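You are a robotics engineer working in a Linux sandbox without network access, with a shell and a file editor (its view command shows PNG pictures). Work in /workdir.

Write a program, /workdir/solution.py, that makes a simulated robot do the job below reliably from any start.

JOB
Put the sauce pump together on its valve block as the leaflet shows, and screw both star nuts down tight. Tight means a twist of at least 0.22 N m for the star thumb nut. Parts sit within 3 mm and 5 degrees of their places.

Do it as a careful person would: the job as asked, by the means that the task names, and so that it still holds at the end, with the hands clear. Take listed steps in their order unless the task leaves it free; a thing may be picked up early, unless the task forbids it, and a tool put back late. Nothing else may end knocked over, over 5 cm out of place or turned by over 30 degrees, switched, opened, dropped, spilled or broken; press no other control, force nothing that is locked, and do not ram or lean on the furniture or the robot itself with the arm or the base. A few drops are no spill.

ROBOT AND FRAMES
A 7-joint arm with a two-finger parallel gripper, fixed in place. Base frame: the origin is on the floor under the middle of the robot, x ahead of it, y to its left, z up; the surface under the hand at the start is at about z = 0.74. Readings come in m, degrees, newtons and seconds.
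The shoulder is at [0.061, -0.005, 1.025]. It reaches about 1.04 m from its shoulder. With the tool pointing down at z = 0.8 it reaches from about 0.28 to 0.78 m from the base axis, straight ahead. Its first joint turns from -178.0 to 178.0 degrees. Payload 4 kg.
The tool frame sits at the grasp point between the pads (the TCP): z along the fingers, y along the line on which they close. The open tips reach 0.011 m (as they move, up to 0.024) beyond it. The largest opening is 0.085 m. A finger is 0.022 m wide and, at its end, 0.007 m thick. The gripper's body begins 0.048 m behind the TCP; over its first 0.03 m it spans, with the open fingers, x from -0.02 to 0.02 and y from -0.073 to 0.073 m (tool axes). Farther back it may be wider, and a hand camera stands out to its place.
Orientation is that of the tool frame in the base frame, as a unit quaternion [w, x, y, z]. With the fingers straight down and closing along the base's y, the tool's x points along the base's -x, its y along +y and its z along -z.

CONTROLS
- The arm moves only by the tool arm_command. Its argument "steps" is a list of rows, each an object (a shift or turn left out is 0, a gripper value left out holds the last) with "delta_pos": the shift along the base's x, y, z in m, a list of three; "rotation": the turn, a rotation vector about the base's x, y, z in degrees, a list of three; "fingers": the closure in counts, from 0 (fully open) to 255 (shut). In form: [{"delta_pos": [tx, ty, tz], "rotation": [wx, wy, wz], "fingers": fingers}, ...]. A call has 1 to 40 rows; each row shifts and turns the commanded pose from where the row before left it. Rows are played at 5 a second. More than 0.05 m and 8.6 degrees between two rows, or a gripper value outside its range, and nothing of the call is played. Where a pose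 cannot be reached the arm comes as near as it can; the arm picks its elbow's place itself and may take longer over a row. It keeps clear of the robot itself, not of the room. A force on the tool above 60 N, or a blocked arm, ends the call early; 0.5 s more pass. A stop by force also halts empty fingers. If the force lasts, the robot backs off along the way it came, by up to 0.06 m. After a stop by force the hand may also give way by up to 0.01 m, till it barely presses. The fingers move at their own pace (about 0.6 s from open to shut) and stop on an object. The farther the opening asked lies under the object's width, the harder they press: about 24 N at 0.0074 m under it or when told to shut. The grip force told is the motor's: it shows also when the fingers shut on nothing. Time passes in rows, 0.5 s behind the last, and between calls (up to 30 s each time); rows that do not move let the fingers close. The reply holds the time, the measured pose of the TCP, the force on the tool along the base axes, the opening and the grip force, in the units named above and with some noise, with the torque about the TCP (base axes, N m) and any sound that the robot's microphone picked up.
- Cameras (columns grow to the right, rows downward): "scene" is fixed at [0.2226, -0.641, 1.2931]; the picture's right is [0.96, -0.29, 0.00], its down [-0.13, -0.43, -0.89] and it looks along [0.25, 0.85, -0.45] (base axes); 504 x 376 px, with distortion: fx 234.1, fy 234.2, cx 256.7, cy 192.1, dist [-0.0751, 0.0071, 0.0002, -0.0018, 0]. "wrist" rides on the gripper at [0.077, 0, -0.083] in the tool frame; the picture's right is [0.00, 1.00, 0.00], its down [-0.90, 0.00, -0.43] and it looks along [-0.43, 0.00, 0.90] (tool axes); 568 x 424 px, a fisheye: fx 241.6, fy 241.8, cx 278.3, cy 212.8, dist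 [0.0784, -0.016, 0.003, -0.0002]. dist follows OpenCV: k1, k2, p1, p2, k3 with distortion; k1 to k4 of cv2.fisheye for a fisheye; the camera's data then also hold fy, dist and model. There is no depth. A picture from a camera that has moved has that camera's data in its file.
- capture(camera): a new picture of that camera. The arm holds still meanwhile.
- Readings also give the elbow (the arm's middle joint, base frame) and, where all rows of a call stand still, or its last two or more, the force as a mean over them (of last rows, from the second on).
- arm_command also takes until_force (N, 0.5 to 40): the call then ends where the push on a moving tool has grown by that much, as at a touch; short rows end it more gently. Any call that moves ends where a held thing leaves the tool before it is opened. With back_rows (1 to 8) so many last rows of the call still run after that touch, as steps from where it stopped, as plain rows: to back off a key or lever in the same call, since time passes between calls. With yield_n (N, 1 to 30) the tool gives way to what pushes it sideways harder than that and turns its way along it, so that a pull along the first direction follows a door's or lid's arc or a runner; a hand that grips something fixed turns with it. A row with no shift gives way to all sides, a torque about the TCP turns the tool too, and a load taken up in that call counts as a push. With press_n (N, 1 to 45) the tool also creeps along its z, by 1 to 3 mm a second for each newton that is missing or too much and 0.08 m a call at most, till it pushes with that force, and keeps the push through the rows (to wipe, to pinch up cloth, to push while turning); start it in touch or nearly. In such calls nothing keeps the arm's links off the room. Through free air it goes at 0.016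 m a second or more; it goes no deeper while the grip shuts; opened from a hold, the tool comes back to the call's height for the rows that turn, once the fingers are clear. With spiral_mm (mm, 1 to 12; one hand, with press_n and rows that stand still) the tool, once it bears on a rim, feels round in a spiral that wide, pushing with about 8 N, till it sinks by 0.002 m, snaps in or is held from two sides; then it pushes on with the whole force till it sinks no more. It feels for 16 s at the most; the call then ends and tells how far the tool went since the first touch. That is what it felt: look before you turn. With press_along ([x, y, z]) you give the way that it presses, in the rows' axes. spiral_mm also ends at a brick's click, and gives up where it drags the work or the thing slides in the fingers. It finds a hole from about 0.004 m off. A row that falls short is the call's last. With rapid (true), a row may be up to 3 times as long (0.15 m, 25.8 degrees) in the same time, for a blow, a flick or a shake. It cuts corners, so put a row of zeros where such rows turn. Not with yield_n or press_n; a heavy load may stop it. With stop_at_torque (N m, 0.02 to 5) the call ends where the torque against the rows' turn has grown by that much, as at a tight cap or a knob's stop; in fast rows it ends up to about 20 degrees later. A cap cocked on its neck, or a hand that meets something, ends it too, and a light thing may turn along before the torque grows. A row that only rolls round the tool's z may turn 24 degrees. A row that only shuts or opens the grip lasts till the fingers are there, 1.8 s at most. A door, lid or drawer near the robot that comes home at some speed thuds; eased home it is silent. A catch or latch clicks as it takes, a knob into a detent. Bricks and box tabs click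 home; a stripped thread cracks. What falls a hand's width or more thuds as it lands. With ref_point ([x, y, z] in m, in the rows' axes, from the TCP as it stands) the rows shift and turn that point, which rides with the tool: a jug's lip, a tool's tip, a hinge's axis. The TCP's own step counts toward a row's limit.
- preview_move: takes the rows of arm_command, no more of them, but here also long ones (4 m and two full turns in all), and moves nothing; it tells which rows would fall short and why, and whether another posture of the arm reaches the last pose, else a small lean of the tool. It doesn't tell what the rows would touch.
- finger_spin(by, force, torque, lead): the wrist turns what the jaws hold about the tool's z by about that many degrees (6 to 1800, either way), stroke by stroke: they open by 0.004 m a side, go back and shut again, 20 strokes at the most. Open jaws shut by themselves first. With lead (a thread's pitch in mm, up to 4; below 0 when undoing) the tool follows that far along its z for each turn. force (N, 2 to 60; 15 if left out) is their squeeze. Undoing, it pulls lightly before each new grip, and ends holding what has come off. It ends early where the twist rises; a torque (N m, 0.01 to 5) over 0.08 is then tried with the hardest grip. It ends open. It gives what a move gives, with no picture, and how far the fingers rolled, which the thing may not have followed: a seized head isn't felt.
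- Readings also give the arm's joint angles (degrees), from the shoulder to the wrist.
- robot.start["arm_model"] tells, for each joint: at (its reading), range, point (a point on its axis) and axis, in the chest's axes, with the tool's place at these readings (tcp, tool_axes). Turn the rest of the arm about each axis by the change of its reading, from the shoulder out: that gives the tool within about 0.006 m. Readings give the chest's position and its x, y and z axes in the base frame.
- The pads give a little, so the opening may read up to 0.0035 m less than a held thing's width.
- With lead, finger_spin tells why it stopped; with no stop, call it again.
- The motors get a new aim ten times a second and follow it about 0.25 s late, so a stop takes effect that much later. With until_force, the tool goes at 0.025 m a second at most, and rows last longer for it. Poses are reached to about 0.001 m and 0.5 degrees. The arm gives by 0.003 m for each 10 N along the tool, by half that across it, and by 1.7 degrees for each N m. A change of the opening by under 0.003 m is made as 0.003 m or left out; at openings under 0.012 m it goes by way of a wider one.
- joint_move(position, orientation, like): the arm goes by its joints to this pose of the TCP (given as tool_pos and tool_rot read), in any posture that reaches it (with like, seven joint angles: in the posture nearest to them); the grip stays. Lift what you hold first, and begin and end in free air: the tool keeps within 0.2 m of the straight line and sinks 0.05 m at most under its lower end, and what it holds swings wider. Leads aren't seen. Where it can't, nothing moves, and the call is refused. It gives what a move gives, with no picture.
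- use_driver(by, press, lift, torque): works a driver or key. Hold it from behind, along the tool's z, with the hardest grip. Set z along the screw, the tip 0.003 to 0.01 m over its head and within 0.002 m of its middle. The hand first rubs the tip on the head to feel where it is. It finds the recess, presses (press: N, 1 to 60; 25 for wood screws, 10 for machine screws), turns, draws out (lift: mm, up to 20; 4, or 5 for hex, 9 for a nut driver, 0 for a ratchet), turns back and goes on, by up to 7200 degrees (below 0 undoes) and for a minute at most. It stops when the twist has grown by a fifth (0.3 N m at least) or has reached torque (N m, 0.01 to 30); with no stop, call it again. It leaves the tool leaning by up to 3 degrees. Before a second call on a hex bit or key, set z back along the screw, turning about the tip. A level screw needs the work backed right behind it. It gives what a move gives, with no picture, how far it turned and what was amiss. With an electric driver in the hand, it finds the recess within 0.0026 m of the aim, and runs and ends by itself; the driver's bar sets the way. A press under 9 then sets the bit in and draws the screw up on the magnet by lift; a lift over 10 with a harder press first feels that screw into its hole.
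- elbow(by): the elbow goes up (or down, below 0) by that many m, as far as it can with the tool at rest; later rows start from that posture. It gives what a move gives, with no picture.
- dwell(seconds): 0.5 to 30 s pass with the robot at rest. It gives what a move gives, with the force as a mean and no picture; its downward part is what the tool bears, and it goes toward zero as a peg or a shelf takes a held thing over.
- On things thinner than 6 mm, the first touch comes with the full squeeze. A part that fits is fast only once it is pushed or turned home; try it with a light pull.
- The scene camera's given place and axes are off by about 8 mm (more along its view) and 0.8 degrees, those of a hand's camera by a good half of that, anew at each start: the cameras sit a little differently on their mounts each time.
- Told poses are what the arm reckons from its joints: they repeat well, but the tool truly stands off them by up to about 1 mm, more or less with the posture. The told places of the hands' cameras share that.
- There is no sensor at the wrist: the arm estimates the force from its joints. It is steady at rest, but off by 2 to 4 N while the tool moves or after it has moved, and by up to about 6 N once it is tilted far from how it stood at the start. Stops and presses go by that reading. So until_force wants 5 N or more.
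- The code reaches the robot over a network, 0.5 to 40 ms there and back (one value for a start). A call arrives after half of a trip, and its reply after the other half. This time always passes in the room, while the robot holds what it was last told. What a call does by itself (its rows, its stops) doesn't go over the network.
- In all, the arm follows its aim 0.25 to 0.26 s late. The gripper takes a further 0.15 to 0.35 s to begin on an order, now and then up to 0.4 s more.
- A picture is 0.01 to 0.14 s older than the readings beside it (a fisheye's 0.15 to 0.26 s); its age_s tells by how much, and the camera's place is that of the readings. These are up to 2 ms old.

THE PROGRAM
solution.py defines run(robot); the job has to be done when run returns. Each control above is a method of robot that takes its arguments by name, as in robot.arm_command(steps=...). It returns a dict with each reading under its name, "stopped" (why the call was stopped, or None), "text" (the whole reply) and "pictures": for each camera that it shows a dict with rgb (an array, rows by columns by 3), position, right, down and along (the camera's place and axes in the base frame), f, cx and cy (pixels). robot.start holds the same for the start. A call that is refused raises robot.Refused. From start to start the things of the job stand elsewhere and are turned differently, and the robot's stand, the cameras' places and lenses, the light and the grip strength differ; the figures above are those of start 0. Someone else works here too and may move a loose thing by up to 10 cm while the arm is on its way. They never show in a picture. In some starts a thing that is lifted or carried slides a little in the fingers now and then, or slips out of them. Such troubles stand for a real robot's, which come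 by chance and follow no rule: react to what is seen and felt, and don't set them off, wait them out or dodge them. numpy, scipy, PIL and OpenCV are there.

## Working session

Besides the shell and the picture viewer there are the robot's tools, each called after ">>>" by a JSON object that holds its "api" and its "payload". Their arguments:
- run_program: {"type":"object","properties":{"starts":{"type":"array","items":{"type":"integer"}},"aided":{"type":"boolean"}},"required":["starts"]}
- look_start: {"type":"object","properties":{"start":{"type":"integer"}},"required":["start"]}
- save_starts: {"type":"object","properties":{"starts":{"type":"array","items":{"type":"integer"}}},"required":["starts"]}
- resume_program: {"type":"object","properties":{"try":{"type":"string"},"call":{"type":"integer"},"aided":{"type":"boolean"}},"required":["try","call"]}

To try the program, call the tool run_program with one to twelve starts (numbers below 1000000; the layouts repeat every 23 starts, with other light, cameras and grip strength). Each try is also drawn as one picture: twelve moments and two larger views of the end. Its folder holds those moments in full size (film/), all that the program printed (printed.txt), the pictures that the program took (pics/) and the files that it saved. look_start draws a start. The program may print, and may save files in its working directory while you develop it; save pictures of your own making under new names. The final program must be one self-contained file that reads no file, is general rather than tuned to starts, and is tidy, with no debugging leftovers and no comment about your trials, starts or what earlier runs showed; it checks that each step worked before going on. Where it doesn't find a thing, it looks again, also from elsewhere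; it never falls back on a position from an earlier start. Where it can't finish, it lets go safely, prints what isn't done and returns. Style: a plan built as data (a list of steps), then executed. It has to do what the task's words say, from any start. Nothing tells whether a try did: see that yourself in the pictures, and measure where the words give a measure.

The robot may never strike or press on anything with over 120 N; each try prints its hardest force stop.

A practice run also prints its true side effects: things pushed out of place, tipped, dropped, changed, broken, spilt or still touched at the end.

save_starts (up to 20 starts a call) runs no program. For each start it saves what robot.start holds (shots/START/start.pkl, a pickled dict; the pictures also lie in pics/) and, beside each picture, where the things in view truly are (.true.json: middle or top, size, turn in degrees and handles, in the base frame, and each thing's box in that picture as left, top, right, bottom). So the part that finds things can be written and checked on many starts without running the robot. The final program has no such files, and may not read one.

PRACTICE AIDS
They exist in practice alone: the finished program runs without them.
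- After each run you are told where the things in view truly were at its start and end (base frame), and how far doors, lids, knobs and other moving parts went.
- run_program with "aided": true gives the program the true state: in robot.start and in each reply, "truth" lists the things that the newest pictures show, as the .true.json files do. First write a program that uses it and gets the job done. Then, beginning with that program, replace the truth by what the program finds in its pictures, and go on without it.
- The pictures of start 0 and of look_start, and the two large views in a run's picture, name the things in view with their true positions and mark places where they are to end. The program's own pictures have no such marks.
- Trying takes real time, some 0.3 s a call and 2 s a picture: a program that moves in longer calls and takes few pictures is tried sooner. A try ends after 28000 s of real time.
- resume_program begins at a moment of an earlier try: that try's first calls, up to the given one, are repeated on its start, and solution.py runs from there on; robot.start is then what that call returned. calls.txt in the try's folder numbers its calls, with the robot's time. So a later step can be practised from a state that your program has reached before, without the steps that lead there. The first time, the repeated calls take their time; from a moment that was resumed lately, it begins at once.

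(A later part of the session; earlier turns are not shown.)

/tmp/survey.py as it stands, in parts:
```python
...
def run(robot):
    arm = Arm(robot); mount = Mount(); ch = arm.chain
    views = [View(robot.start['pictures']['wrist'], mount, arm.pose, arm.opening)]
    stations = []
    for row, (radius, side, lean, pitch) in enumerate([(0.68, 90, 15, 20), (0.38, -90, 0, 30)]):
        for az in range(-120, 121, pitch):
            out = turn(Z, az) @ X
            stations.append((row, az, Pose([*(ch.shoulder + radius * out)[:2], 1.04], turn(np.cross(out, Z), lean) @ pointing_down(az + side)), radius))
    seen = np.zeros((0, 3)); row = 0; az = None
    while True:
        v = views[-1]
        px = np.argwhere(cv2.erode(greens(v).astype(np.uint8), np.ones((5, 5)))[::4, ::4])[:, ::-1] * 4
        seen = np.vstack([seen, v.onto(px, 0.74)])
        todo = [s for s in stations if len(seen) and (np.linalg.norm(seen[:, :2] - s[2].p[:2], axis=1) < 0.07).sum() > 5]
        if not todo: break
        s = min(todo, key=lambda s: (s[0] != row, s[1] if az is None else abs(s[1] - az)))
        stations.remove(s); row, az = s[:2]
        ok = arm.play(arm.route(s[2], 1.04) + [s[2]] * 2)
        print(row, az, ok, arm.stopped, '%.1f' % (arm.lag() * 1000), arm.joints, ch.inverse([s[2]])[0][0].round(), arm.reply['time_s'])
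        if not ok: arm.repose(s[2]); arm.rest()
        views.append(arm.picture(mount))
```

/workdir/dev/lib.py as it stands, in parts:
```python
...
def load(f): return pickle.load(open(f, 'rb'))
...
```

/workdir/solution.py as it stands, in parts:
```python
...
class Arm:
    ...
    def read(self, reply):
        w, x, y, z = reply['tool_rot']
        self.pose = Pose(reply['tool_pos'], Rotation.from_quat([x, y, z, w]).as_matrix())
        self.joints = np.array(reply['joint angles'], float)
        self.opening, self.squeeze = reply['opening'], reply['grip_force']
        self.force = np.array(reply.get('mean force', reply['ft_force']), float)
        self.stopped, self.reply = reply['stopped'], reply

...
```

View /workdir/view/s23.png

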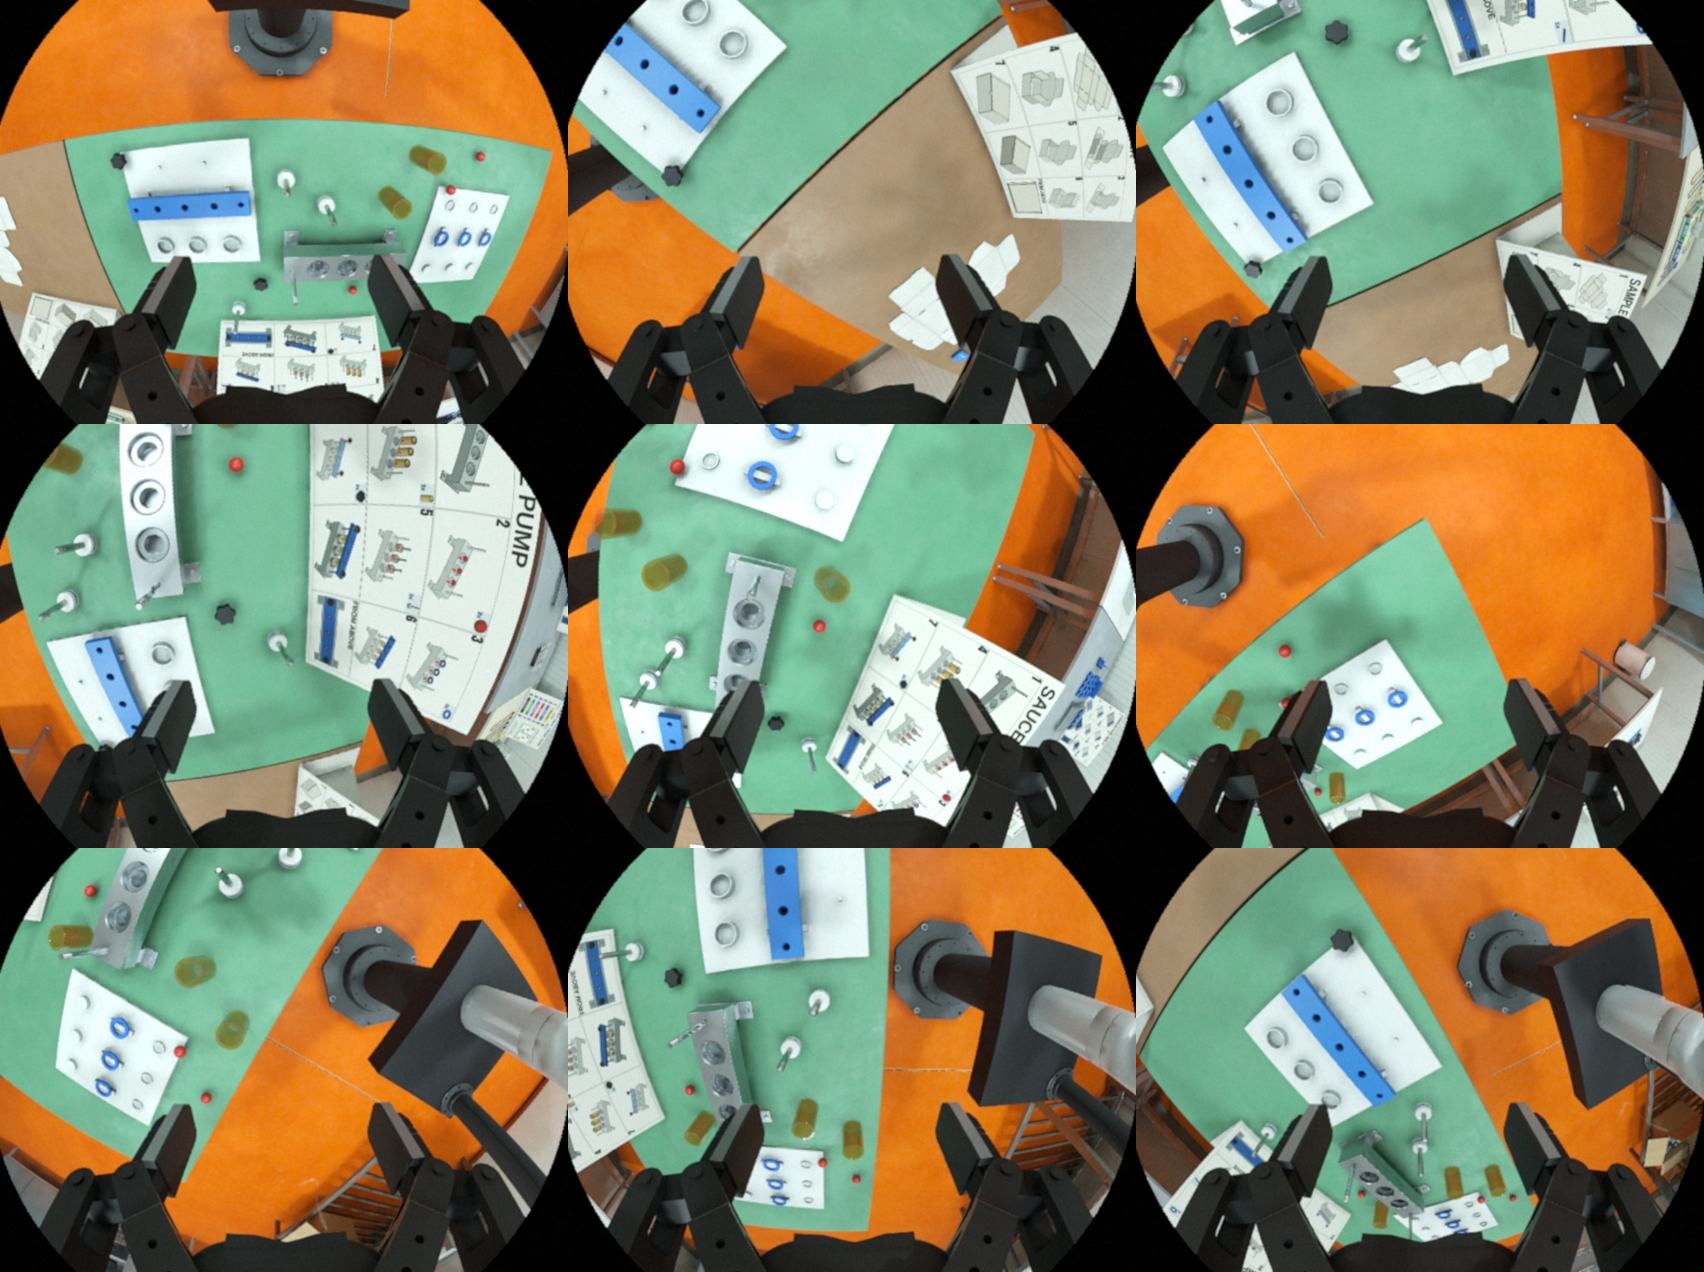

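View /workdir/view/s43.png

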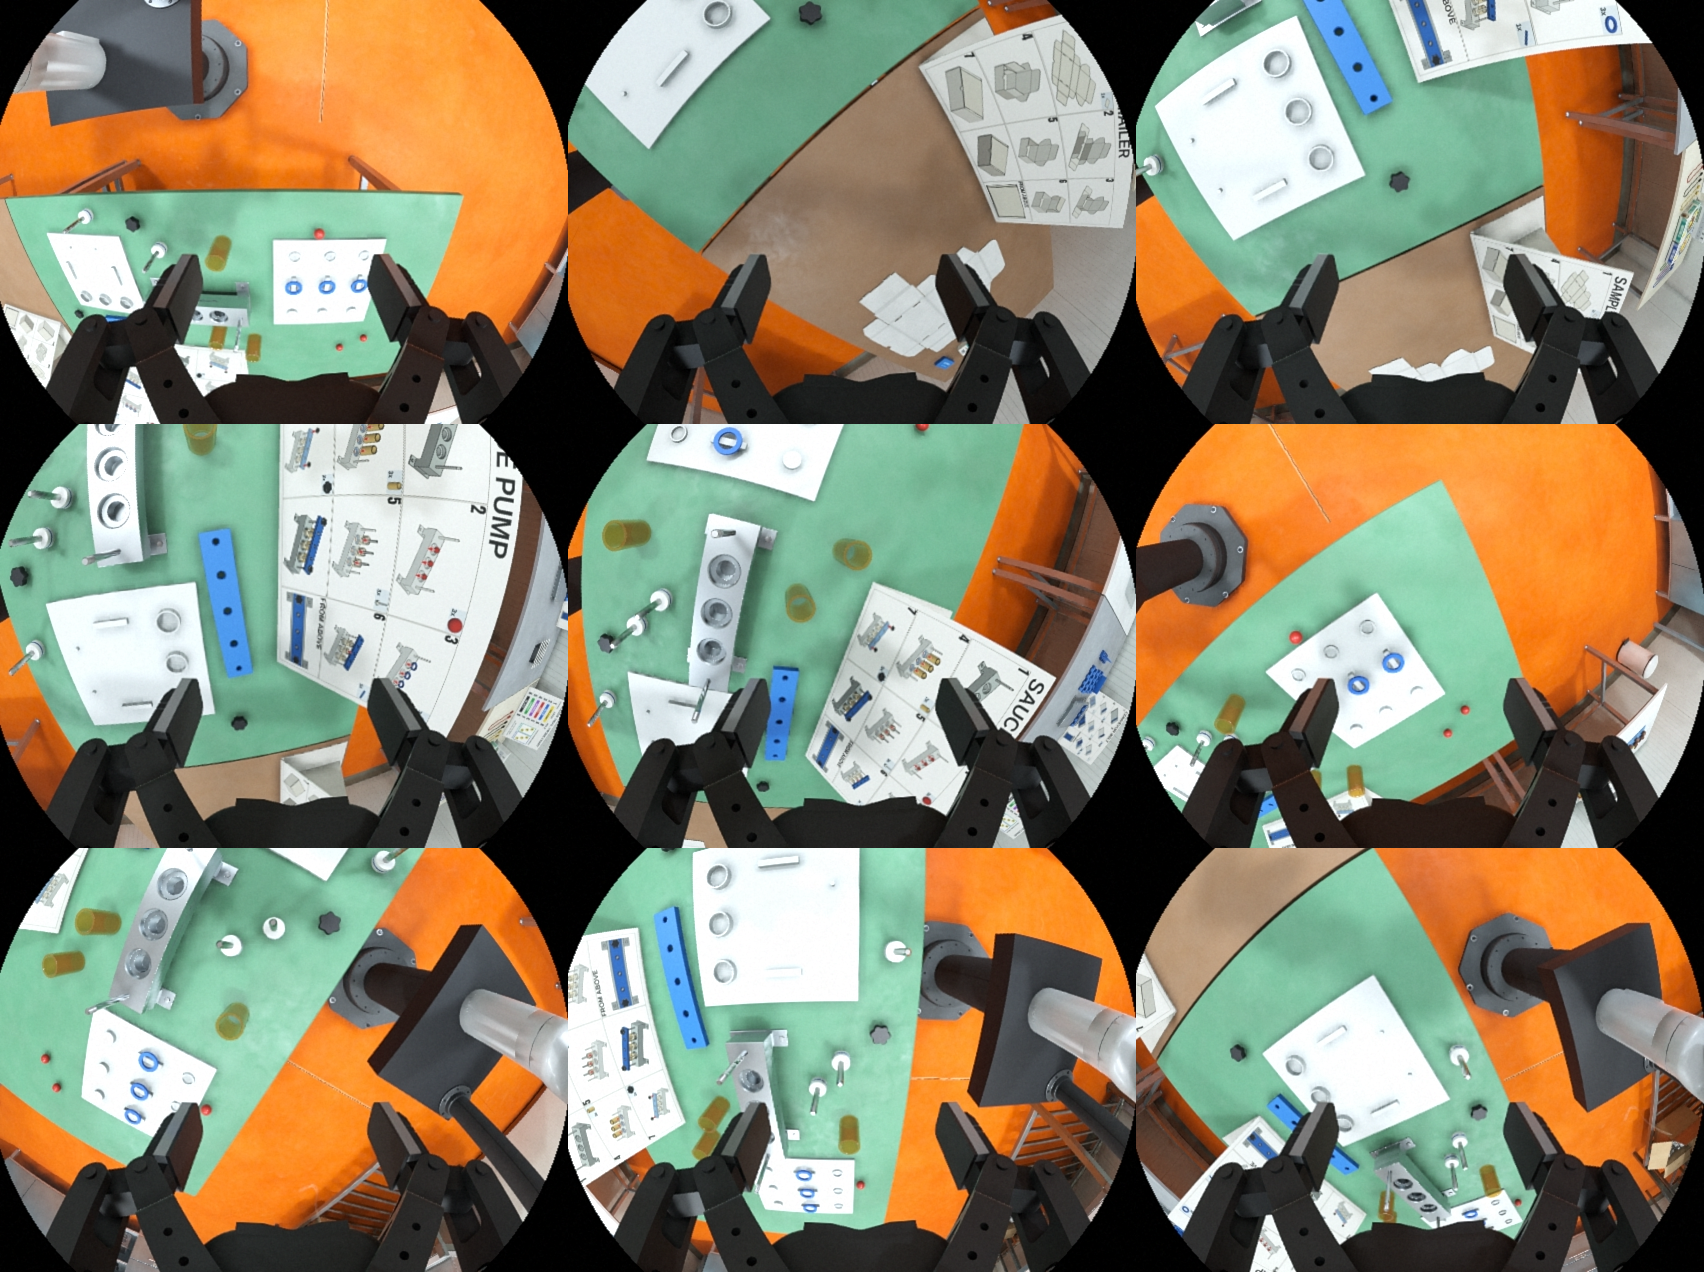

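```bash
cd /workdir && python3 - <<'EOF'
s=open('/tmp/survey.py').read()
s=s.replace("todo = [s for s in stations if len(seen) and (np.linalg.norm(seen[:, :2] - s[2].p[:2], axis=1) < 0.07).sum() > 5]",
"near = seen[np.linalg.norm(seen[:, :2], axis=1) < 1.1]; hull = cv2.convexHull((near[:, :2] * 1000).astype(np.float32))\n        todo = [s for s in stations if cv2.pointPolygonTest(hull, tuple(float(c) * 1000 for c in s[2].p[:2]), True) > -60]")
open('dev/survey.py','w').write(s)
EOF
cat src/*.py dev/survey.py dev/wrap.py > solution.py
cat > /tmp/a.py <<'EOF'
exec(open('/workdir/dev/lib.py').read())
for s in range(23):
    T={}
    for f in glob.glob('shots/%d/**/*.true.json'%s,recursive=True):
        d=json.load(open(f)); d=d if isinstance(d,list) else d.get('things',d)
        for t in d: T[(t['name'],tuple(t.get('centre',t.get('middle',[0]))))]=t
    if s==0: print(set(k[0] for k in T))
    print(s,[(t['name'][:6],t['centre'][:2],t['size'],t['yaw']) for t in T.values() if 'leaf' in t['name'] and t['size'][0]>0.3][:1],[(t['name'][:6],t['foot_top_z'][0],t['tilt']) for t in T.values() if 'foot_top_z' in t and t['foot_top_z'][0]>0.742 and t['name'] not in('seal ring',) and t['foot_top_z'][0]<0.8])
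EOF
python3 /tmp/a.py
```

```text
{'star thumb nut', 'yoke bar', 'piston', 'pump cylinder', 'valve ball', 'piston drain board', 'seal ring'}
0 [] [('valve ', 0.748, 0), ('yoke b', 0.758, 0), ('star t', 0.748, 0)]
1 [] [('piston', 0.748, 0), ('yoke b', 0.748, 0), ('star t', 0.748, 0)]
2 [] [('valve ', 0.748, 0), ('yoke b', 0.743, 10)]
3 [] [('star t', 0.748, 0)]
4 [] [('piston', 0.748, 0), ('star t', 0.748, 0)]
5 [] [('pump c', 0.748, 0), ('star t', 0.748, 0), ('star t', 0.748, 0)]
6 [] [('piston', 0.748, 0), ('yoke b', 0.748, 4), ('star t', 0.748, 0)]
7 [] [('valve ', 0.748, 0)]
8 [] [('piston', 0.748, 0)]
9 [] [('piston', 0.748, 0), ('piston', 0.748, 0)]
10 [] [('piston', 0.748, 0), ('yoke b', 0.748, 4)]
11 [] [('valve ', 0.748, 0), ('yoke b', 0.758, 0)]
12 [] [('valve ', 0.748, 0), ('piston', 0.748, 0)]
13 [] [('piston', 0.748, 0), ('pump c', 0.748, 0), ('piston', 0.748, 0), ('piston', 0.748, 0)]
14 [] [('valve ', 0.748, 0)]
15 [] [('piston', 0.748, 0), ('star t', 0.748, 0)]
16 [] [('piston', 0.748, 0), ('pump c', 0.748, 0)]
17 [] [('piston', 0.748, 0)]
18 [] [('pump c', 0.748, 0), ('yoke b', 0.758, 0)]
19 [] [('valve ', 0.748, 0), ('piston', 0.748, 0), ('valve ', 0.748, 0), ('star t', 0.748, 0)]
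20 [] []
21 [] [('piston', 0.748, 0), ('valve ', 0.748, 0), ('yoke b', 0.748, 4), ('star t', 0.748, 0)]
22 [] [('piston', 0.748, 0), ('star t', 0.748, 0)]
```

>>> {"api": "run_program", "payload": {"starts": [25,26,27,28,29,31,32,33,34,35,36,37], "aided": true}}

```text
start 25: the program ran to its end; ended at 29 s after 18 calls; force stops 0; side effects: none; picture: runs/008_start25/film.png
truly, at the start (base frame, m): valve ball middle [0.484, 0.168, 0.751], turned -87.0 degrees; seal ring middle [0.524, 0.521, 0.76], turned 92.0 degrees; pump cylinder middle [0.439, 0.229, 0.775], turned 9.0 degrees; piston middle [0.725, 0.148, 0.784], turned 76.0 degrees; valve ball middle [0.371, 0.391, 0.751], turned 122.0 degrees; seal ring middle [0.526, 0.446, 0.76], turned 92.0 degrees; pump cylinder middle [0.694, 0.256, 0.775], turned -91.0 degrees; piston middle [0.442, 0.091, 0.784], turned -27.0 degrees; valve ball middle [0.42, 0.53, 0.759], turned -137.0 degrees; seal ring middle [0.528, 0.371, 0.76], turned 92.0 degrees; pump cylinder middle [0.673, 0.073, 0.775], turned 72.0 degrees; piston middle [0.703, -0.023, 0.784], turned -39.0 degrees; yoke bar middle [0.584, -0.227, 0.765], turned 91.0 degrees; star thumb nut middle [0.434, 0.017, 0.75], turned 119.0 degrees; star thumb nut middle [0.846, -0.169, 0.75], turned 106.0 degrees; piston drain board middle [0.542, -0.168, 0.75], turned -87.0 degrees
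truly, at the end (base frame, m): valve ball middle [0.484, 0.168, 0.751], turned -87.0 degrees; seal ring middle [0.524, 0.521, 0.76], turned 92.0 degrees; pump cylinder middle [0.439, 0.229, 0.775], turned 9.0 degrees; piston middle [0.725, 0.148, 0.784], turned 76.0 degrees; valve ball middle [0.371, 0.391, 0.751], turned 122.0 degrees; seal ring middle [0.526, 0.446, 0.76], turned 92.0 degrees; pump cylinder middle [0.694, 0.256, 0.775], turned -91.0 degrees; piston middle [0.442, 0.091, 0.784], turned -27.0 degrees; valve ball middle [0.42, 0.53, 0.759], turned -137.0 degrees; seal ring middle [0.528, 0.371, 0.76], turned 92.0 degrees; pump cylinder middle [0.673, 0.073, 0.775], turned 72.0 degrees; piston middle [0.703, -0.023, 0.784], turned -39.0 degrees; yoke bar middle [0.584, -0.227, 0.765], turned 91.0 degrees; star thumb nut middle [0.434, 0.017, 0.75], turned 119.0 degrees; star thumb nut middle [0.846, -0.169, 0.75], turned 106.0 degrees; piston drain board middle [0.542, -0.168, 0.75], turned -87.0 degrees

start 26: the program ran to its end; ended at 37 s after 24 calls; force stops 0; side effects: none; picture: runs/008_start26/film.png
truly, at the start (base frame, m): valve ball middle [0.373, 0.362, 0.751], turned -48.0 degrees; seal ring middle [0.443, 0.595, 0.76], turned 90.0 degrees; pump cylinder middle [0.669, 0.402, 0.775], turned -129.0 degrees; piston middle [0.569, 0.265, 0.784], turned 85.0 degrees; valve ball middle [0.304, 0.522, 0.751], turned 71.0 degrees; seal ring middle [0.443, 0.52, 0.76], turned 90.0 degrees; pump cylinder middle [0.347, 0.299, 0.775], turned 144.0 degrees; piston middle [0.619, 0.231, 0.784], turned -174.0 degrees; valve ball middle [0.286, 0.29, 0.751], turned -159.0 degrees; seal ring middle [0.443, 0.445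, 0.76], turned 90.0 degrees; pump cylinder middle [0.378, 0.212, 0.775], turned 120.0 degrees; piston middle [0.269, 0.002, 0.784], turned -113.0 degrees; yoke bar middle [0.598, -0.166, 0.762], turned -1.0 degrees; star thumb nut middle [0.446, 0.248, 0.75], turned 31.0 degrees; star thumb nut middle [0.339, 0.017, 0.758], turned -60.0 degrees; piston drain board middle [0.457, -0.108, 0.75], turned -90.0 degrees
truly, at the end (base frame, m): valve ball middle [0.373, 0.362, 0.751], turned -48.0 degrees; seal ring middle [0.443, 0.595, 0.76], turned 90.0 degrees; pump cylinder middle [0.669, 0.402, 0.775], turned -129.0 degrees; piston middle [0.569, 0.265, 0.784], turned 85.0 degrees; valve ball middle [0.304, 0.522, 0.751], turned 71.0 degrees; seal ring middle [0.443, 0.52, 0.76], turned 90.0 degrees; pump cylinder middle [0.347, 0.299, 0.775], turned 144.0 degrees; piston middle [0.619, 0.231, 0.784], turned -174.0 degrees; valve ball middle [0.286, 0.29, 0.751], turned -159.0 degrees; seal ring middle [0.443, 0.445, 0.76], turned 90.0 degrees; pump cylinder middle [0.378, 0.212, 0.775], turned 120.0 degrees; piston middle [0.269, 0.002, 0.784], turned -113.0 degrees; yoke bar middle [0.598, -0.166, 0.762], turned -1.0 degrees; star thumb nut middle [0.446, 0.248, 0.75], turned 31.0 degrees; star thumb nut middle [0.339, 0.017, 0.758], turned -60.0 degrees; leaflet middle [0.819, -0.615, 0.873], turned -90.0 degrees

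start 27: the program ran to its end; ended at 27 s after 18 calls; force stops 0; side effects: none; picture: runs/008_start27/film.png
truly, at the start (base frame, m): valve ball middle [0.365, 0.495, 0.751], turned 91.0 degrees; seal ring middle [0.621, 0.54, 0.76], turned 68.0 degrees; pump cylinder middle [0.739, 0.226, 0.775], turned -58.0 degrees; piston middle [0.392, -0.168, 0.751], turned -100.0 degrees; valve ball middle [0.381, 0.324, 0.751], turned -108.0 degrees; seal ring middle [0.593, 0.471, 0.76], turned 68.0 degrees; pump cylinder middle [0.495, 0.156, 0.775], turned -67.0 degrees; piston middle [0.719, -0.172, 0.792], turned 128.0 degrees; valve ball middle [0.456, 0.214, 0.751], turned -111.0 degrees; seal ring middle [0.564, 0.402, 0.76], turned 68.0 degrees; pump cylinder middle [0.502, 0.04, 0.775], turned -133.0 degrees; piston middle [0.408, -0.023, 0.784], turned -19.0 degrees; yoke bar middle [0.624, -0.058, 0.751], turned 171.0 degrees; star thumb nut middle [0.62, -0.245, 0.758], turned 172.0 degrees; star thumb nut middle [0.437, 0.131, 0.75], turned 83.0 degrees; piston drain board middle [0.6, -0.211, 0.75], turned -100.0 degrees
truly, at the end (base frame, m): seal ring middle [0.621, 0.54, 0.76], turned 68.0 degrees; pump cylinder middle [0.739, 0.226, 0.775], turned -58.0 degrees; piston middle [0.392, -0.168, 0.751], turned -100.0 degrees; valve ball middle [0.381, 0.324, 0.751], turned -108.0 degrees; seal ring middle [0.593, 0.471, 0.76], turned 68.0 degrees; pump cylinder middle [0.495, 0.156, 0.775], turned -67.0 degrees; piston middle [0.719, -0.172, 0.792], turned 128.0 degrees; valve ball middle [0.456, 0.214, 0.751], turned -111.0 degrees; seal ring middle [0.564, 0.402, 0.76], turned 68.0 degrees; pump cylinder middle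 [0.502, 0.04, 0.775], turned -133.0 degrees; piston middle [0.408, -0.023, 0.784], turned -19.0 degrees; yoke bar middle [0.624, -0.058, 0.751], turned 171.0 degrees; star thumb nut middle [0.62, -0.245, 0.758], turned 172.0 degrees; star thumb nut middle [0.437, 0.131, 0.75], turned 83.0 degrees; piston drain board middle [0.6, -0.211, 0.75], turned -100.0 degrees

start 28: the program ran to its end; ended at 31 s after 20 calls; force stops 0; side effects: none; picture: runs/008_start28/film.png
truly, at the start (base frame, m): valve ball middle [0.801, 0.438, 0.751], turned -139.0 degrees; seal ring middle [0.543, 0.445, 0.76], turned 90.0 degrees; pump cylinder middle [0.665, 0.398, 0.783], turned -16.0 degrees; piston middle [0.459, 0.128, 0.784], turned 159.0 degrees; valve ball middle [0.684, 0.187, 0.751], turned 81.0 degrees; seal ring middle [0.543, 0.37, 0.76], turned 90.0 degrees; pump cylinder middle [0.759, 0.203, 0.775], turned -147.0 degrees; piston middle [0.381, 0.011, 0.784], turned 67.0 degrees; valve ball middle [0.479, -0.019, 0.751], turned -139.0 degrees; seal ring middle [0.543, 0.295, 0.76], turned 90.0 degrees; pump cylinder middle [0.38, 0.401, 0.775], turned -125.0 degrees; piston middle [0.694, 0.133, 0.784], turned -121.0 degrees; yoke bar middle [0.55, -0.104, 0.752], turned -171.0 degrees; star thumb nut middle [0.449, -0.285, 0.758], turned 148.0 degrees; star thumb nut middle [0.526, -0.386, 0.758], turned -79.0 degrees; seal drain board middle [0.555, 0.37, 0.749], turned -90.0 degrees
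truly, at the end (base frame, m): seal ring middle [0.543, 0.445, 0.76], turned 90.0 degrees; pump cylinder middle [0.665, 0.398, 0.783], turned -16.0 degrees; piston middle [0.459, 0.128, 0.784], turned 159.0 degrees; valve ball middle [0.684, 0.187, 0.751], turned 81.0 degrees; seal ring middle [0.543, 0.37, 0.76], turned 90.0 degrees; pump cylinder middle [0.759, 0.203, 0.775], turned -147.0 degrees; piston middle [0.381, 0.011, 0.784], turned 67.0 degrees; valve ball middle [0.479, -0.019, 0.751], turned -139.0 degrees; seal ring middle [0.543, 0.295, 0.76], turned 90.0 degrees; pump cylinder middle [0.38, 0.401, 0.775], turned -125.0 degrees; piston middle [0.694, 0.133, 0.784], turned -121.0 degrees; yoke bar middle [0.55, -0.104, 0.752], turned -171.0 degrees; star thumb nut middle [0.449, -0.285, 0.758], turned 148.0 degrees; star thumb nut middle [0.526, -0.386, 0.758], turned -79.0 degrees; seal drain board middle [0.555, 0.37, 0.749], turned -90.0 degrees

start 29: the program ran to its end; ended at 27 s after 18 calls; force stops 0; side effects: none; picture: runs/008_start29/film.png
truly, at the start (base frame, m): valve ball middle [0.536, 0.155, 0.751], turned -136.0 degrees; seal ring middle [0.593, 0.495, 0.76], turned 90.0 degrees; pump cylinder middle [0.426, 0.294, 0.775], turned 122.0 degrees; piston middle [0.458, -0.193, 0.792], turned -34.0 degrees; valve ball middle [0.603, 0.125, 0.751], turned -95.0 degrees; seal ring middle [0.593, 0.42, 0.76], turned 90.0 degrees; pump cylinder middle [0.779, 0.412, 0.775], turned -170.0 degrees; piston middle [0.738, 0.043, 0.784], turned 22.0 degrees; valve ball middle [0.586, 0.602, 0.751], turned 22.0 degrees; seal ring middle [0.593, 0.345, 0.76], turned 90.0 degrees; pump cylinder middle [0.738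, 0.144, 0.775], turned -53.0 degrees; piston middle [0.543, 0.007, 0.751], turned 21.0 degrees; yoke bar middle [0.551, -0.267, 0.763], turned -94.0 degrees; star thumb nut middle [0.736, -0.022, 0.75], turned -166.0 degrees; star thumb nut middle [0.694, -0.223, 0.758], turned -93.0 degrees; piston drain board middle [0.57, -0.216, 0.75], turned -104.0 degrees
truly, at the end (base frame, m): valve ball middle [0.536, 0.155, 0.751], turned -136.0 degrees; seal ring middle [0.593, 0.495, 0.76], turned 90.0 degrees; pump cylinder middle [0.426, 0.294, 0.775], turned 122.0 degrees; piston middle [0.458, -0.193, 0.792], turned -34.0 degrees; valve ball middle [0.603, 0.125, 0.751], turned -95.0 degrees; seal ring middle [0.593, 0.42, 0.76], turned 90.0 degrees; pump cylinder middle [0.779, 0.412, 0.775], turned -170.0 degrees; piston middle [0.738, 0.043, 0.784], turned 22.0 degrees; seal ring middle [0.593, 0.345, 0.76], turned 90.0 degrees; pump cylinder middle [0.738, 0.144, 0.775], turned -53.0 degrees; piston middle [0.543, 0.007, 0.751], turned 21.0 degrees; yoke bar middle [0.551, -0.267, 0.763], turned -94.0 degrees; star thumb nut middle [0.736, -0.022, 0.75], turned -166.0 degrees; star thumb nut middle [0.694, -0.223, 0.758], turned -93.0 degrees; piston drain board middle [0.57, -0.216, 0.75], turned -104.0 degrees

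start 31: the program ran to its end; ended at 32 s after 22 calls; force stops 0; side effects: none; picture: runs/008_start31/film.png
truly, at the start (base frame, m): valve ball middle [0.429, 0.188, 0.751], turned -100.0 degrees; seal ring middle [0.493, 0.545, 0.76], turned 90.0 degrees; pump cylinder middle [0.562, 0.666, 0.775], turned 29.0 degrees; piston middle [0.377, 0.212, 0.784], turned 42.0 degrees; seal ring middle [0.493, 0.47, 0.76], turned 90.0 degrees; pump cylinder middle [0.747, 0.5, 0.775], turned -52.0 degrees; piston middle [0.485, -0.082, 0.792], turned -33.0 degrees; valve ball middle [0.691, 0.248, 0.751], turned 137.0 degrees; seal ring middle [0.493, 0.395, 0.76], turned 90.0 degrees; pump cylinder middle [0.341, 0.341, 0.775], turned -80.0 degrees; piston middle [0.68, -0.013, 0.784], turned 37.0 degrees; yoke bar middle [0.385, -0.233, 0.762], turned 163.0 degrees; star thumb nut middle [0.679, 0.133, 0.75], turned -157.0 degrees; star thumb nut middle [0.351, 0.028, 0.75], turned 179.0 degrees
truly, at the end (base frame, m): valve ball middle [0.429, 0.188, 0.751], turned -100.0 degrees; seal ring middle [0.493, 0.545, 0.76], turned 90.0 degrees; pump cylinder middle [0.562, 0.666, 0.775], turned 29.0 degrees; piston middle [0.377, 0.212, 0.784], turned 42.0 degrees; seal ring middle [0.493, 0.47, 0.76], turned 90.0 degrees; pump cylinder middle [0.747, 0.5, 0.775], turned -52.0 degrees; piston middle [0.485, -0.082, 0.792], turned -33.0 degrees; valve ball middle [0.691, 0.248, 0.751], turned 137.0 degrees; seal ring middle [0.493, 0.395, 0.76], turned 90.0 degrees; pump cylinder middle [0.341, 0.341, 0.775], turned -80.0 degrees; piston middle [0.68, -0.013, 0.784], turned 37.0 degrees; yoke bar middle [0.385, -0.233, 0.762], turned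 163.0 degrees; star thumb nut middle [0.679, 0.133, 0.75], turned -157.0 degrees; star thumb nut middle [0.351, 0.028, 0.75], turned 179.0 degrees; piston drain board middle [0.46, -0.158, 0.75], turned -85.0 degrees

start 32: the program ran to its end; ended at 31 s after 22 calls; force stops 0; side effects: none; picture: runs/008_start32/film.png
truly, at the start (base frame, m): valve ball middle [0.309, 0.279, 0.751], turned 47.0 degrees; seal ring middle [0.211, 0.557, 0.76], turned 135.0 degrees; pump cylinder middle [0.12, 0.425, 0.775], turned -16.0 degrees; piston middle [0.705, -0.054, 0.792], turned 156.0 degrees; valve ball middle [0.41, 0.714, 0.751], turned -129.0 degrees; seal ring middle [0.264, 0.504, 0.76], turned 135.0 degrees; pump cylinder middle [0.541, 0.416, 0.775], turned 19.0 degrees; piston middle [0.389, 0.249, 0.784], turned 23.0 degrees; valve ball middle [0.5, 0.505, 0.751], turned 29.0 degrees; seal ring middle [0.317, 0.451, 0.76], turned 135.0 degrees; pump cylinder middle [0.191, 0.635, 0.775], turned 90.0 degrees; piston middle [0.55, 0.058, 0.792], turned -124.0 degrees; yoke bar middle [0.641, 0.281, 0.759], turned -49.0 degrees; star thumb nut middle [0.828, 0.305, 0.75], turned 102.0 degrees; star thumb nut middle [0.894, 0.044, 0.75], turned -162.0 degrees; seal drain board middle [0.272, 0.513, 0.749], turned -45.0 degrees
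truly, at the end (base frame, m): valve ball middle [0.309, 0.279, 0.751], turned 47.0 degrees; seal ring middle [0.211, 0.557, 0.76], turned 135.0 degrees; pump cylinder middle [0.12, 0.425, 0.775], turned -16.0 degrees; piston middle [0.705, -0.054, 0.792], turned 156.0 degrees; valve ball middle [0.41, 0.714, 0.751], turned -129.0 degrees; seal ring middle [0.264, 0.504, 0.76], turned 135.0 degrees; pump cylinder middle [0.541, 0.416, 0.775], turned 19.0 degrees; piston middle [0.389, 0.249, 0.784], turned 23.0 degrees; valve ball middle [0.5, 0.505, 0.751], turned 29.0 degrees; seal ring middle [0.317, 0.451, 0.76], turned 135.0 degrees; pump cylinder middle [0.191, 0.635, 0.775], turned 90.0 degrees; piston middle [0.55, 0.058, 0.792], turned -124.0 degrees; yoke bar middle [0.641, 0.281, 0.759], turned -49.0 degrees; star thumb nut middle [0.828, 0.305, 0.75], turned 102.0 degrees; star thumb nut middle [0.894, 0.044, 0.75], turned -162.0 degrees; piston drain board middle [0.687, 0.088, 0.75], turned -47.0 degrees

start 33: the program ran to its end; ended at 27 s after 18 calls; force stops 0; side effects: none; picture: runs/008_start33/film.png
truly, at the start (base frame, m): valve ball middle [0.581, 0.502, 0.751], turned -12.0 degrees; seal ring middle [0.677, 0.409, 0.76], turned 91.0 degrees; pump cylinder middle [0.457, 0.436, 0.775], turned -56.0 degrees; piston middle [0.787, -0.104, 0.784], turned -66.0 degrees; valve ball middle [0.503, 0.037, 0.751], turned -16.0 degrees; seal ring middle [0.678, 0.334, 0.76], turned 91.0 degrees; pump cylinder middle [0.751, 0.105, 0.775], turned -31.0 degrees; piston middle [0.423, -0.035, 0.784], turned -88.0 degrees; valve ball middle [0.491, 0.369, 0.751], turned -140.0 degrees; seal ring middle [0.68, 0.259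, 0.76], turned 91.0 degrees; pump cylinder middle [0.571, 0.007, 0.775], turned 28.0 degrees; piston middle [0.505, -0.109, 0.792], turned 35.0 degrees; yoke bar middle [0.6, -0.171, 0.764], turned -78.0 degrees; star thumb nut middle [0.769, -0.162, 0.75], turned -5.0 degrees; star thumb nut middle [0.425, -0.174, 0.75], turned 26.0 degrees
truly, at the end (base frame, m): valve ball middle [0.581, 0.502, 0.751], turned -12.0 degrees; seal ring middle [0.677, 0.409, 0.76], turned 91.0 degrees; pump cylinder middle [0.457, 0.436, 0.775], turned -56.0 degrees; piston middle [0.787, -0.104, 0.784], turned -66.0 degrees; valve ball middle [0.503, 0.037, 0.751], turned -16.0 degrees; seal ring middle [0.678, 0.334, 0.76], turned 91.0 degrees; pump cylinder middle [0.751, 0.105, 0.775], turned -31.0 degrees; piston middle [0.423, -0.035, 0.784], turned -88.0 degrees; valve ball middle [0.491, 0.369, 0.751], turned -140.0 degrees; seal ring middle [0.68, 0.259, 0.76], turned 91.0 degrees; pump cylinder middle [0.571, 0.007, 0.775], turned 28.0 degrees; piston middle [0.505, -0.109, 0.792], turned 35.0 degrees; yoke bar middle [0.6, -0.171, 0.764], turned -78.0 degrees; star thumb nut middle [0.769, -0.162, 0.75], turned -5.0 degrees; star thumb nut middle [0.425, -0.174, 0.75], turned 26.0 degrees; piston drain board middle [0.605, -0.23, 0.75], turned -90.0 degrees

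start 34: the program ran to its end; ended at 29 s after 18 calls; force stops 0; side effects: none; picture: runs/008_start34/film.png
truly, at the start (base frame, m): valve ball middle [0.519, 0.575, 0.751], turned -96.0 degrees; seal ring middle [0.543, 0.495, 0.76], turned 90.0 degrees; pump cylinder middle [0.534, 0.1, 0.775], turned -170.0 degrees; piston middle [0.4, 0.049, 0.784], turned -116.0 degrees; valve ball middle [0.471, 0.019, 0.751], turned -90.0 degrees; seal ring middle [0.543, 0.42, 0.76], turned 90.0 degrees; pump cylinder middle [0.745, 0.52, 0.775], turned 64.0 degrees; piston middle [0.378, -0.165, 0.784], turned 12.0 degrees; valve ball middle [0.436, 0.386, 0.759], turned 126.0 degrees; seal ring middle [0.543, 0.345, 0.76], turned 90.0 degrees; pump cylinder middle [0.738, 0.256, 0.76], turned -162.0 degrees; piston middle [0.597, -0.392, 0.751], turned 0.0 degrees; yoke bar middle [0.54, -0.18, 0.765], turned -90.0 degrees; star thumb nut middle [0.679, 0.179, 0.75], turned 27.0 degrees; star thumb nut middle [0.76, -0.222, 0.75], turned -21.0 degrees; piston drain board middle [0.555, -0.18, 0.75], turned -90.0 degrees
truly, at the end (base frame, m): valve ball middle [0.519, 0.575, 0.751], turned -96.0 degrees; seal ring middle [0.543, 0.495, 0.76], turned 90.0 degrees; pump cylinder middle [0.534, 0.1, 0.775], turned -170.0 degrees; piston middle [0.4, 0.049, 0.784], turned -116.0 degrees; valve ball middle [0.471, 0.019, 0.751], turned -90.0 degrees; seal ring middle [0.543, 0.42, 0.76], turned 90.0 degrees; pump cylinder middle [0.745, 0.52, 0.775], turned 64.0 degrees; piston middle [0.378, -0.165, 0.784], turned 12.0 degrees; valve ball middle [0.436, 0.386, 0.759], turned 126.0 degrees; seal ring middle [0.543, 0.345, 0.76],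 turned 90.0 degrees; pump cylinder middle [0.738, 0.256, 0.76], turned -162.0 degrees; piston middle [0.597, -0.392, 0.751], turned 0.0 degrees; yoke bar middle [0.54, -0.18, 0.765], turned -90.0 degrees; star thumb nut middle [0.679, 0.179, 0.75], turned 27.0 degrees; star thumb nut middle [0.76, -0.222, 0.75], turned -21.0 degrees; piston drain board middle [0.555, -0.18, 0.75], turned -90.0 degrees

start 35: the program ran to its end; ended at 48 s after 27 calls; force stops 0; side effects: none; picture: runs/008_start35/film.png
truly, at the start (base frame, m): valve ball middle [0.615, 0.412, 0.759], turned -33.0 degrees; seal ring middle [0.519, 0.49, 0.76], turned 74.0 degrees; pump cylinder middle [0.636, 0.075, 0.775], turned 67.0 degrees; piston middle [0.652, -0.035, 0.784], turned 148.0 degrees; valve ball middle [0.452, 0.471, 0.759], turned 12.0 degrees; seal ring middle [0.499, 0.418, 0.76], turned 74.0 degrees; pump cylinder middle [0.573, 0.586, 0.759], turned -20.0 degrees; piston middle [0.405, -0.247, 0.792], turned -173.0 degrees; valve ball middle [0.657, 0.163, 0.751], turned -115.0 degrees; seal ring middle [0.479, 0.346, 0.76], turned 74.0 degrees; pump cylinder middle [0.428, 0.21, 0.775], turned -119.0 degrees; piston middle [0.497, -0.036, 0.758], turned 172.0 degrees; yoke bar middle [0.401, 0.061, 0.747], turned 134.0 degrees; star thumb nut middle [0.574, -0.388, 0.755], turned 0.0 degrees; star thumb nut middle [0.332, -0.225, 0.75], turned -124.0 degrees; seal drain board middle [0.51, 0.415, 0.749], turned -106.0 degrees
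truly, at the end (base frame, m): valve ball middle [0.615, 0.412, 0.759], turned -33.0 degrees; seal ring middle [0.519, 0.49, 0.76], turned 74.0 degrees; pump cylinder middle [0.636, 0.075, 0.775], turned 67.0 degrees; piston middle [0.652, -0.035, 0.784], turned 148.0 degrees; valve ball middle [0.452, 0.471, 0.759], turned 12.0 degrees; seal ring middle [0.499, 0.418, 0.76], turned 74.0 degrees; pump cylinder middle [0.573, 0.586, 0.759], turned -20.0 degrees; piston middle [0.405, -0.247, 0.792], turned -173.0 degrees; valve ball middle [0.657, 0.163, 0.751], turned -115.0 degrees; seal ring middle [0.479, 0.346, 0.76], turned 74.0 degrees; pump cylinder middle [0.428, 0.21, 0.775], turned -119.0 degrees; piston middle [0.497, -0.036, 0.758], turned 172.0 degrees; yoke bar middle [0.401, 0.061, 0.747], turned 134.0 degrees; star thumb nut middle [0.574, -0.388, 0.755], turned 0.0 degrees; star thumb nut middle [0.332, -0.225, 0.75], turned -124.0 degrees
truly, parts that move: white mailer left inner wall turns from 90 (shut) to 0 (open) degrees: 0 at the start, 0 to 0 on the way, 0 at the end

start 36: the program ran to its end; ended at 32 s after 22 calls; force stops 0; side effects: none; picture: runs/008_start36/film.png
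truly, at the start (base frame, m): valve ball middle [0.116, 0.604, 0.751], turned -26.0 degrees; seal ring middle [0.256, 0.63, 0.76], turned 134.0 degrees; pump cylinder middle [0.556, 0.407, 0.775], turned -110.0 degrees; piston middle [0.72, 0.24, 0.792], turned -43.0 degrees; valve ball middle [0.491, 0.503, 0.751], turned -170.0 degrees; seal ring middle [0.308, 0.576, 0.76], turned 134.0 degrees; pump cylinder middle [0.308, 0.736, 0.783], turned 132.0 degrees; piston middle [0.828, 0.206, 0.792], turned 48.0 degrees; valve ball middle [0.338, 0.369, 0.751], turned -66.0 degrees; seal ring middle [0.36, 0.522, 0.76], turned 134.0 degrees; pump cylinder middle [0.402, 0.249, 0.775], turned -53.0 degrees; piston middle [0.722, 0.082, 0.792], turned -38.0 degrees; yoke bar middle [0.81, -0.012, 0.753], turned -162.0 degrees; star thumb nut middle [0.438, 0.298, 0.75], turned 152.0 degrees; star thumb nut middle [0.473, 0.255, 0.75], turned -47.0 degrees
truly, at the end (base frame, m): valve ball middle [0.116, 0.604, 0.751], turned -26.0 degrees; seal ring middle [0.256, 0.63, 0.76], turned 134.0 degrees; pump cylinder middle [0.556, 0.407, 0.775], turned -110.0 degrees; piston middle [0.72, 0.24, 0.792], turned -43.0 degrees; valve ball middle [0.491, 0.503, 0.751], turned -170.0 degrees; seal ring middle [0.308, 0.576, 0.76], turned 134.0 degrees; pump cylinder middle [0.308, 0.736, 0.783], turned 132.0 degrees; piston middle [0.828, 0.206, 0.792], turned 48.0 degrees; valve ball middle [0.338, 0.369, 0.751], turned -66.0 degrees; seal ring middle [0.36, 0.522, 0.76], turned 134.0 degrees; pump cylinder middle [0.402, 0.249, 0.775], turned -53.0 degrees; piston middle [0.722, 0.082, 0.792], turned -38.0 degrees; yoke bar middle [0.81, -0.012, 0.753], turned -162.0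 degrees; star thumb nut middle [0.438, 0.298, 0.75], turned 152.0 degrees; star thumb nut middle [0.473, 0.255, 0.75], turned -47.0 degrees; piston drain board middle [0.749, 0.119, 0.75], turned -65.0 degrees

start 37: the program ran to its end; ended at 31 s after 22 calls; force stops 0; side effects: none; picture: runs/008_start37/film.png
truly, at the start (base frame, m): valve ball middle [0.405, 0.715, 0.751], turned -92.0 degrees; seal ring middle [0.211, 0.557, 0.76], turned 135.0 degrees; pump cylinder middle [0.162, 0.381, 0.775], turned -2.0 degrees; piston middle [0.573, -0.021, 0.784], turned 179.0 degrees; valve ball middle [0.26, 0.32, 0.751], turned 139.0 degrees; seal ring middle [0.264, 0.504, 0.76], turned 135.0 degrees; pump cylinder middle [0.337, 0.332, 0.775], turned 92.0 degrees; piston middle [0.554, 0.189, 0.784], turned 173.0 degrees; valve ball middle [0.308, 0.546, 0.759], turned -96.0 degrees; seal ring middle [0.317, 0.451, 0.76], turned 135.0 degrees; pump cylinder middle [0.542, 0.404, 0.775], turned -94.0 degrees; piston middle [0.595, 0.329, 0.784], turned 116.0 degrees; yoke bar middle [0.797, -0.038, 0.758], turned -90.0 degrees; star thumb nut middle [0.672, 0.315, 0.75], turned -106.0 degrees; star thumb nut middle [0.421, 0.233, 0.75], turned -125.0 degrees
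truly, at the end (base frame, m): valve ball middle [0.405, 0.715, 0.751], turned -92.0 degrees; seal ring middle [0.211, 0.557, 0.76], turned 135.0 degrees; pump cylinder middle [0.162, 0.381, 0.775], turned -2.0 degrees; piston middle [0.573, -0.021, 0.784], turned 179.0 degrees; valve ball middle [0.26, 0.32, 0.751], turned 139.0 degrees; seal ring middle [0.264, 0.504, 0.76], turned 135.0 degrees; pump cylinder middle [0.337, 0.332, 0.775], turned 92.0 degrees; piston middle [0.554, 0.189, 0.784], turned 173.0 degrees; valve ball middle [0.308, 0.546, 0.759], turned -96.0 degrees; seal ring middle [0.317, 0.451, 0.76], turned 135.0 degrees; pump cylinder middle [0.542, 0.404, 0.775], turned -94.0 degrees; piston middle [0.595, 0.329, 0.784], turned 116.0 degrees; yoke bar middle [0.797, -0.038, 0.758], turned -90.0 degrees; star thumb nut middle [0.672, 0.315, 0.75], turned -106.0 degrees; star thumb nut middle [0.421, 0.233, 0.75], turned -125.0 degrees; piston drain board middle [0.697, 0.088, 0.75], turned -45.0 degrees
```

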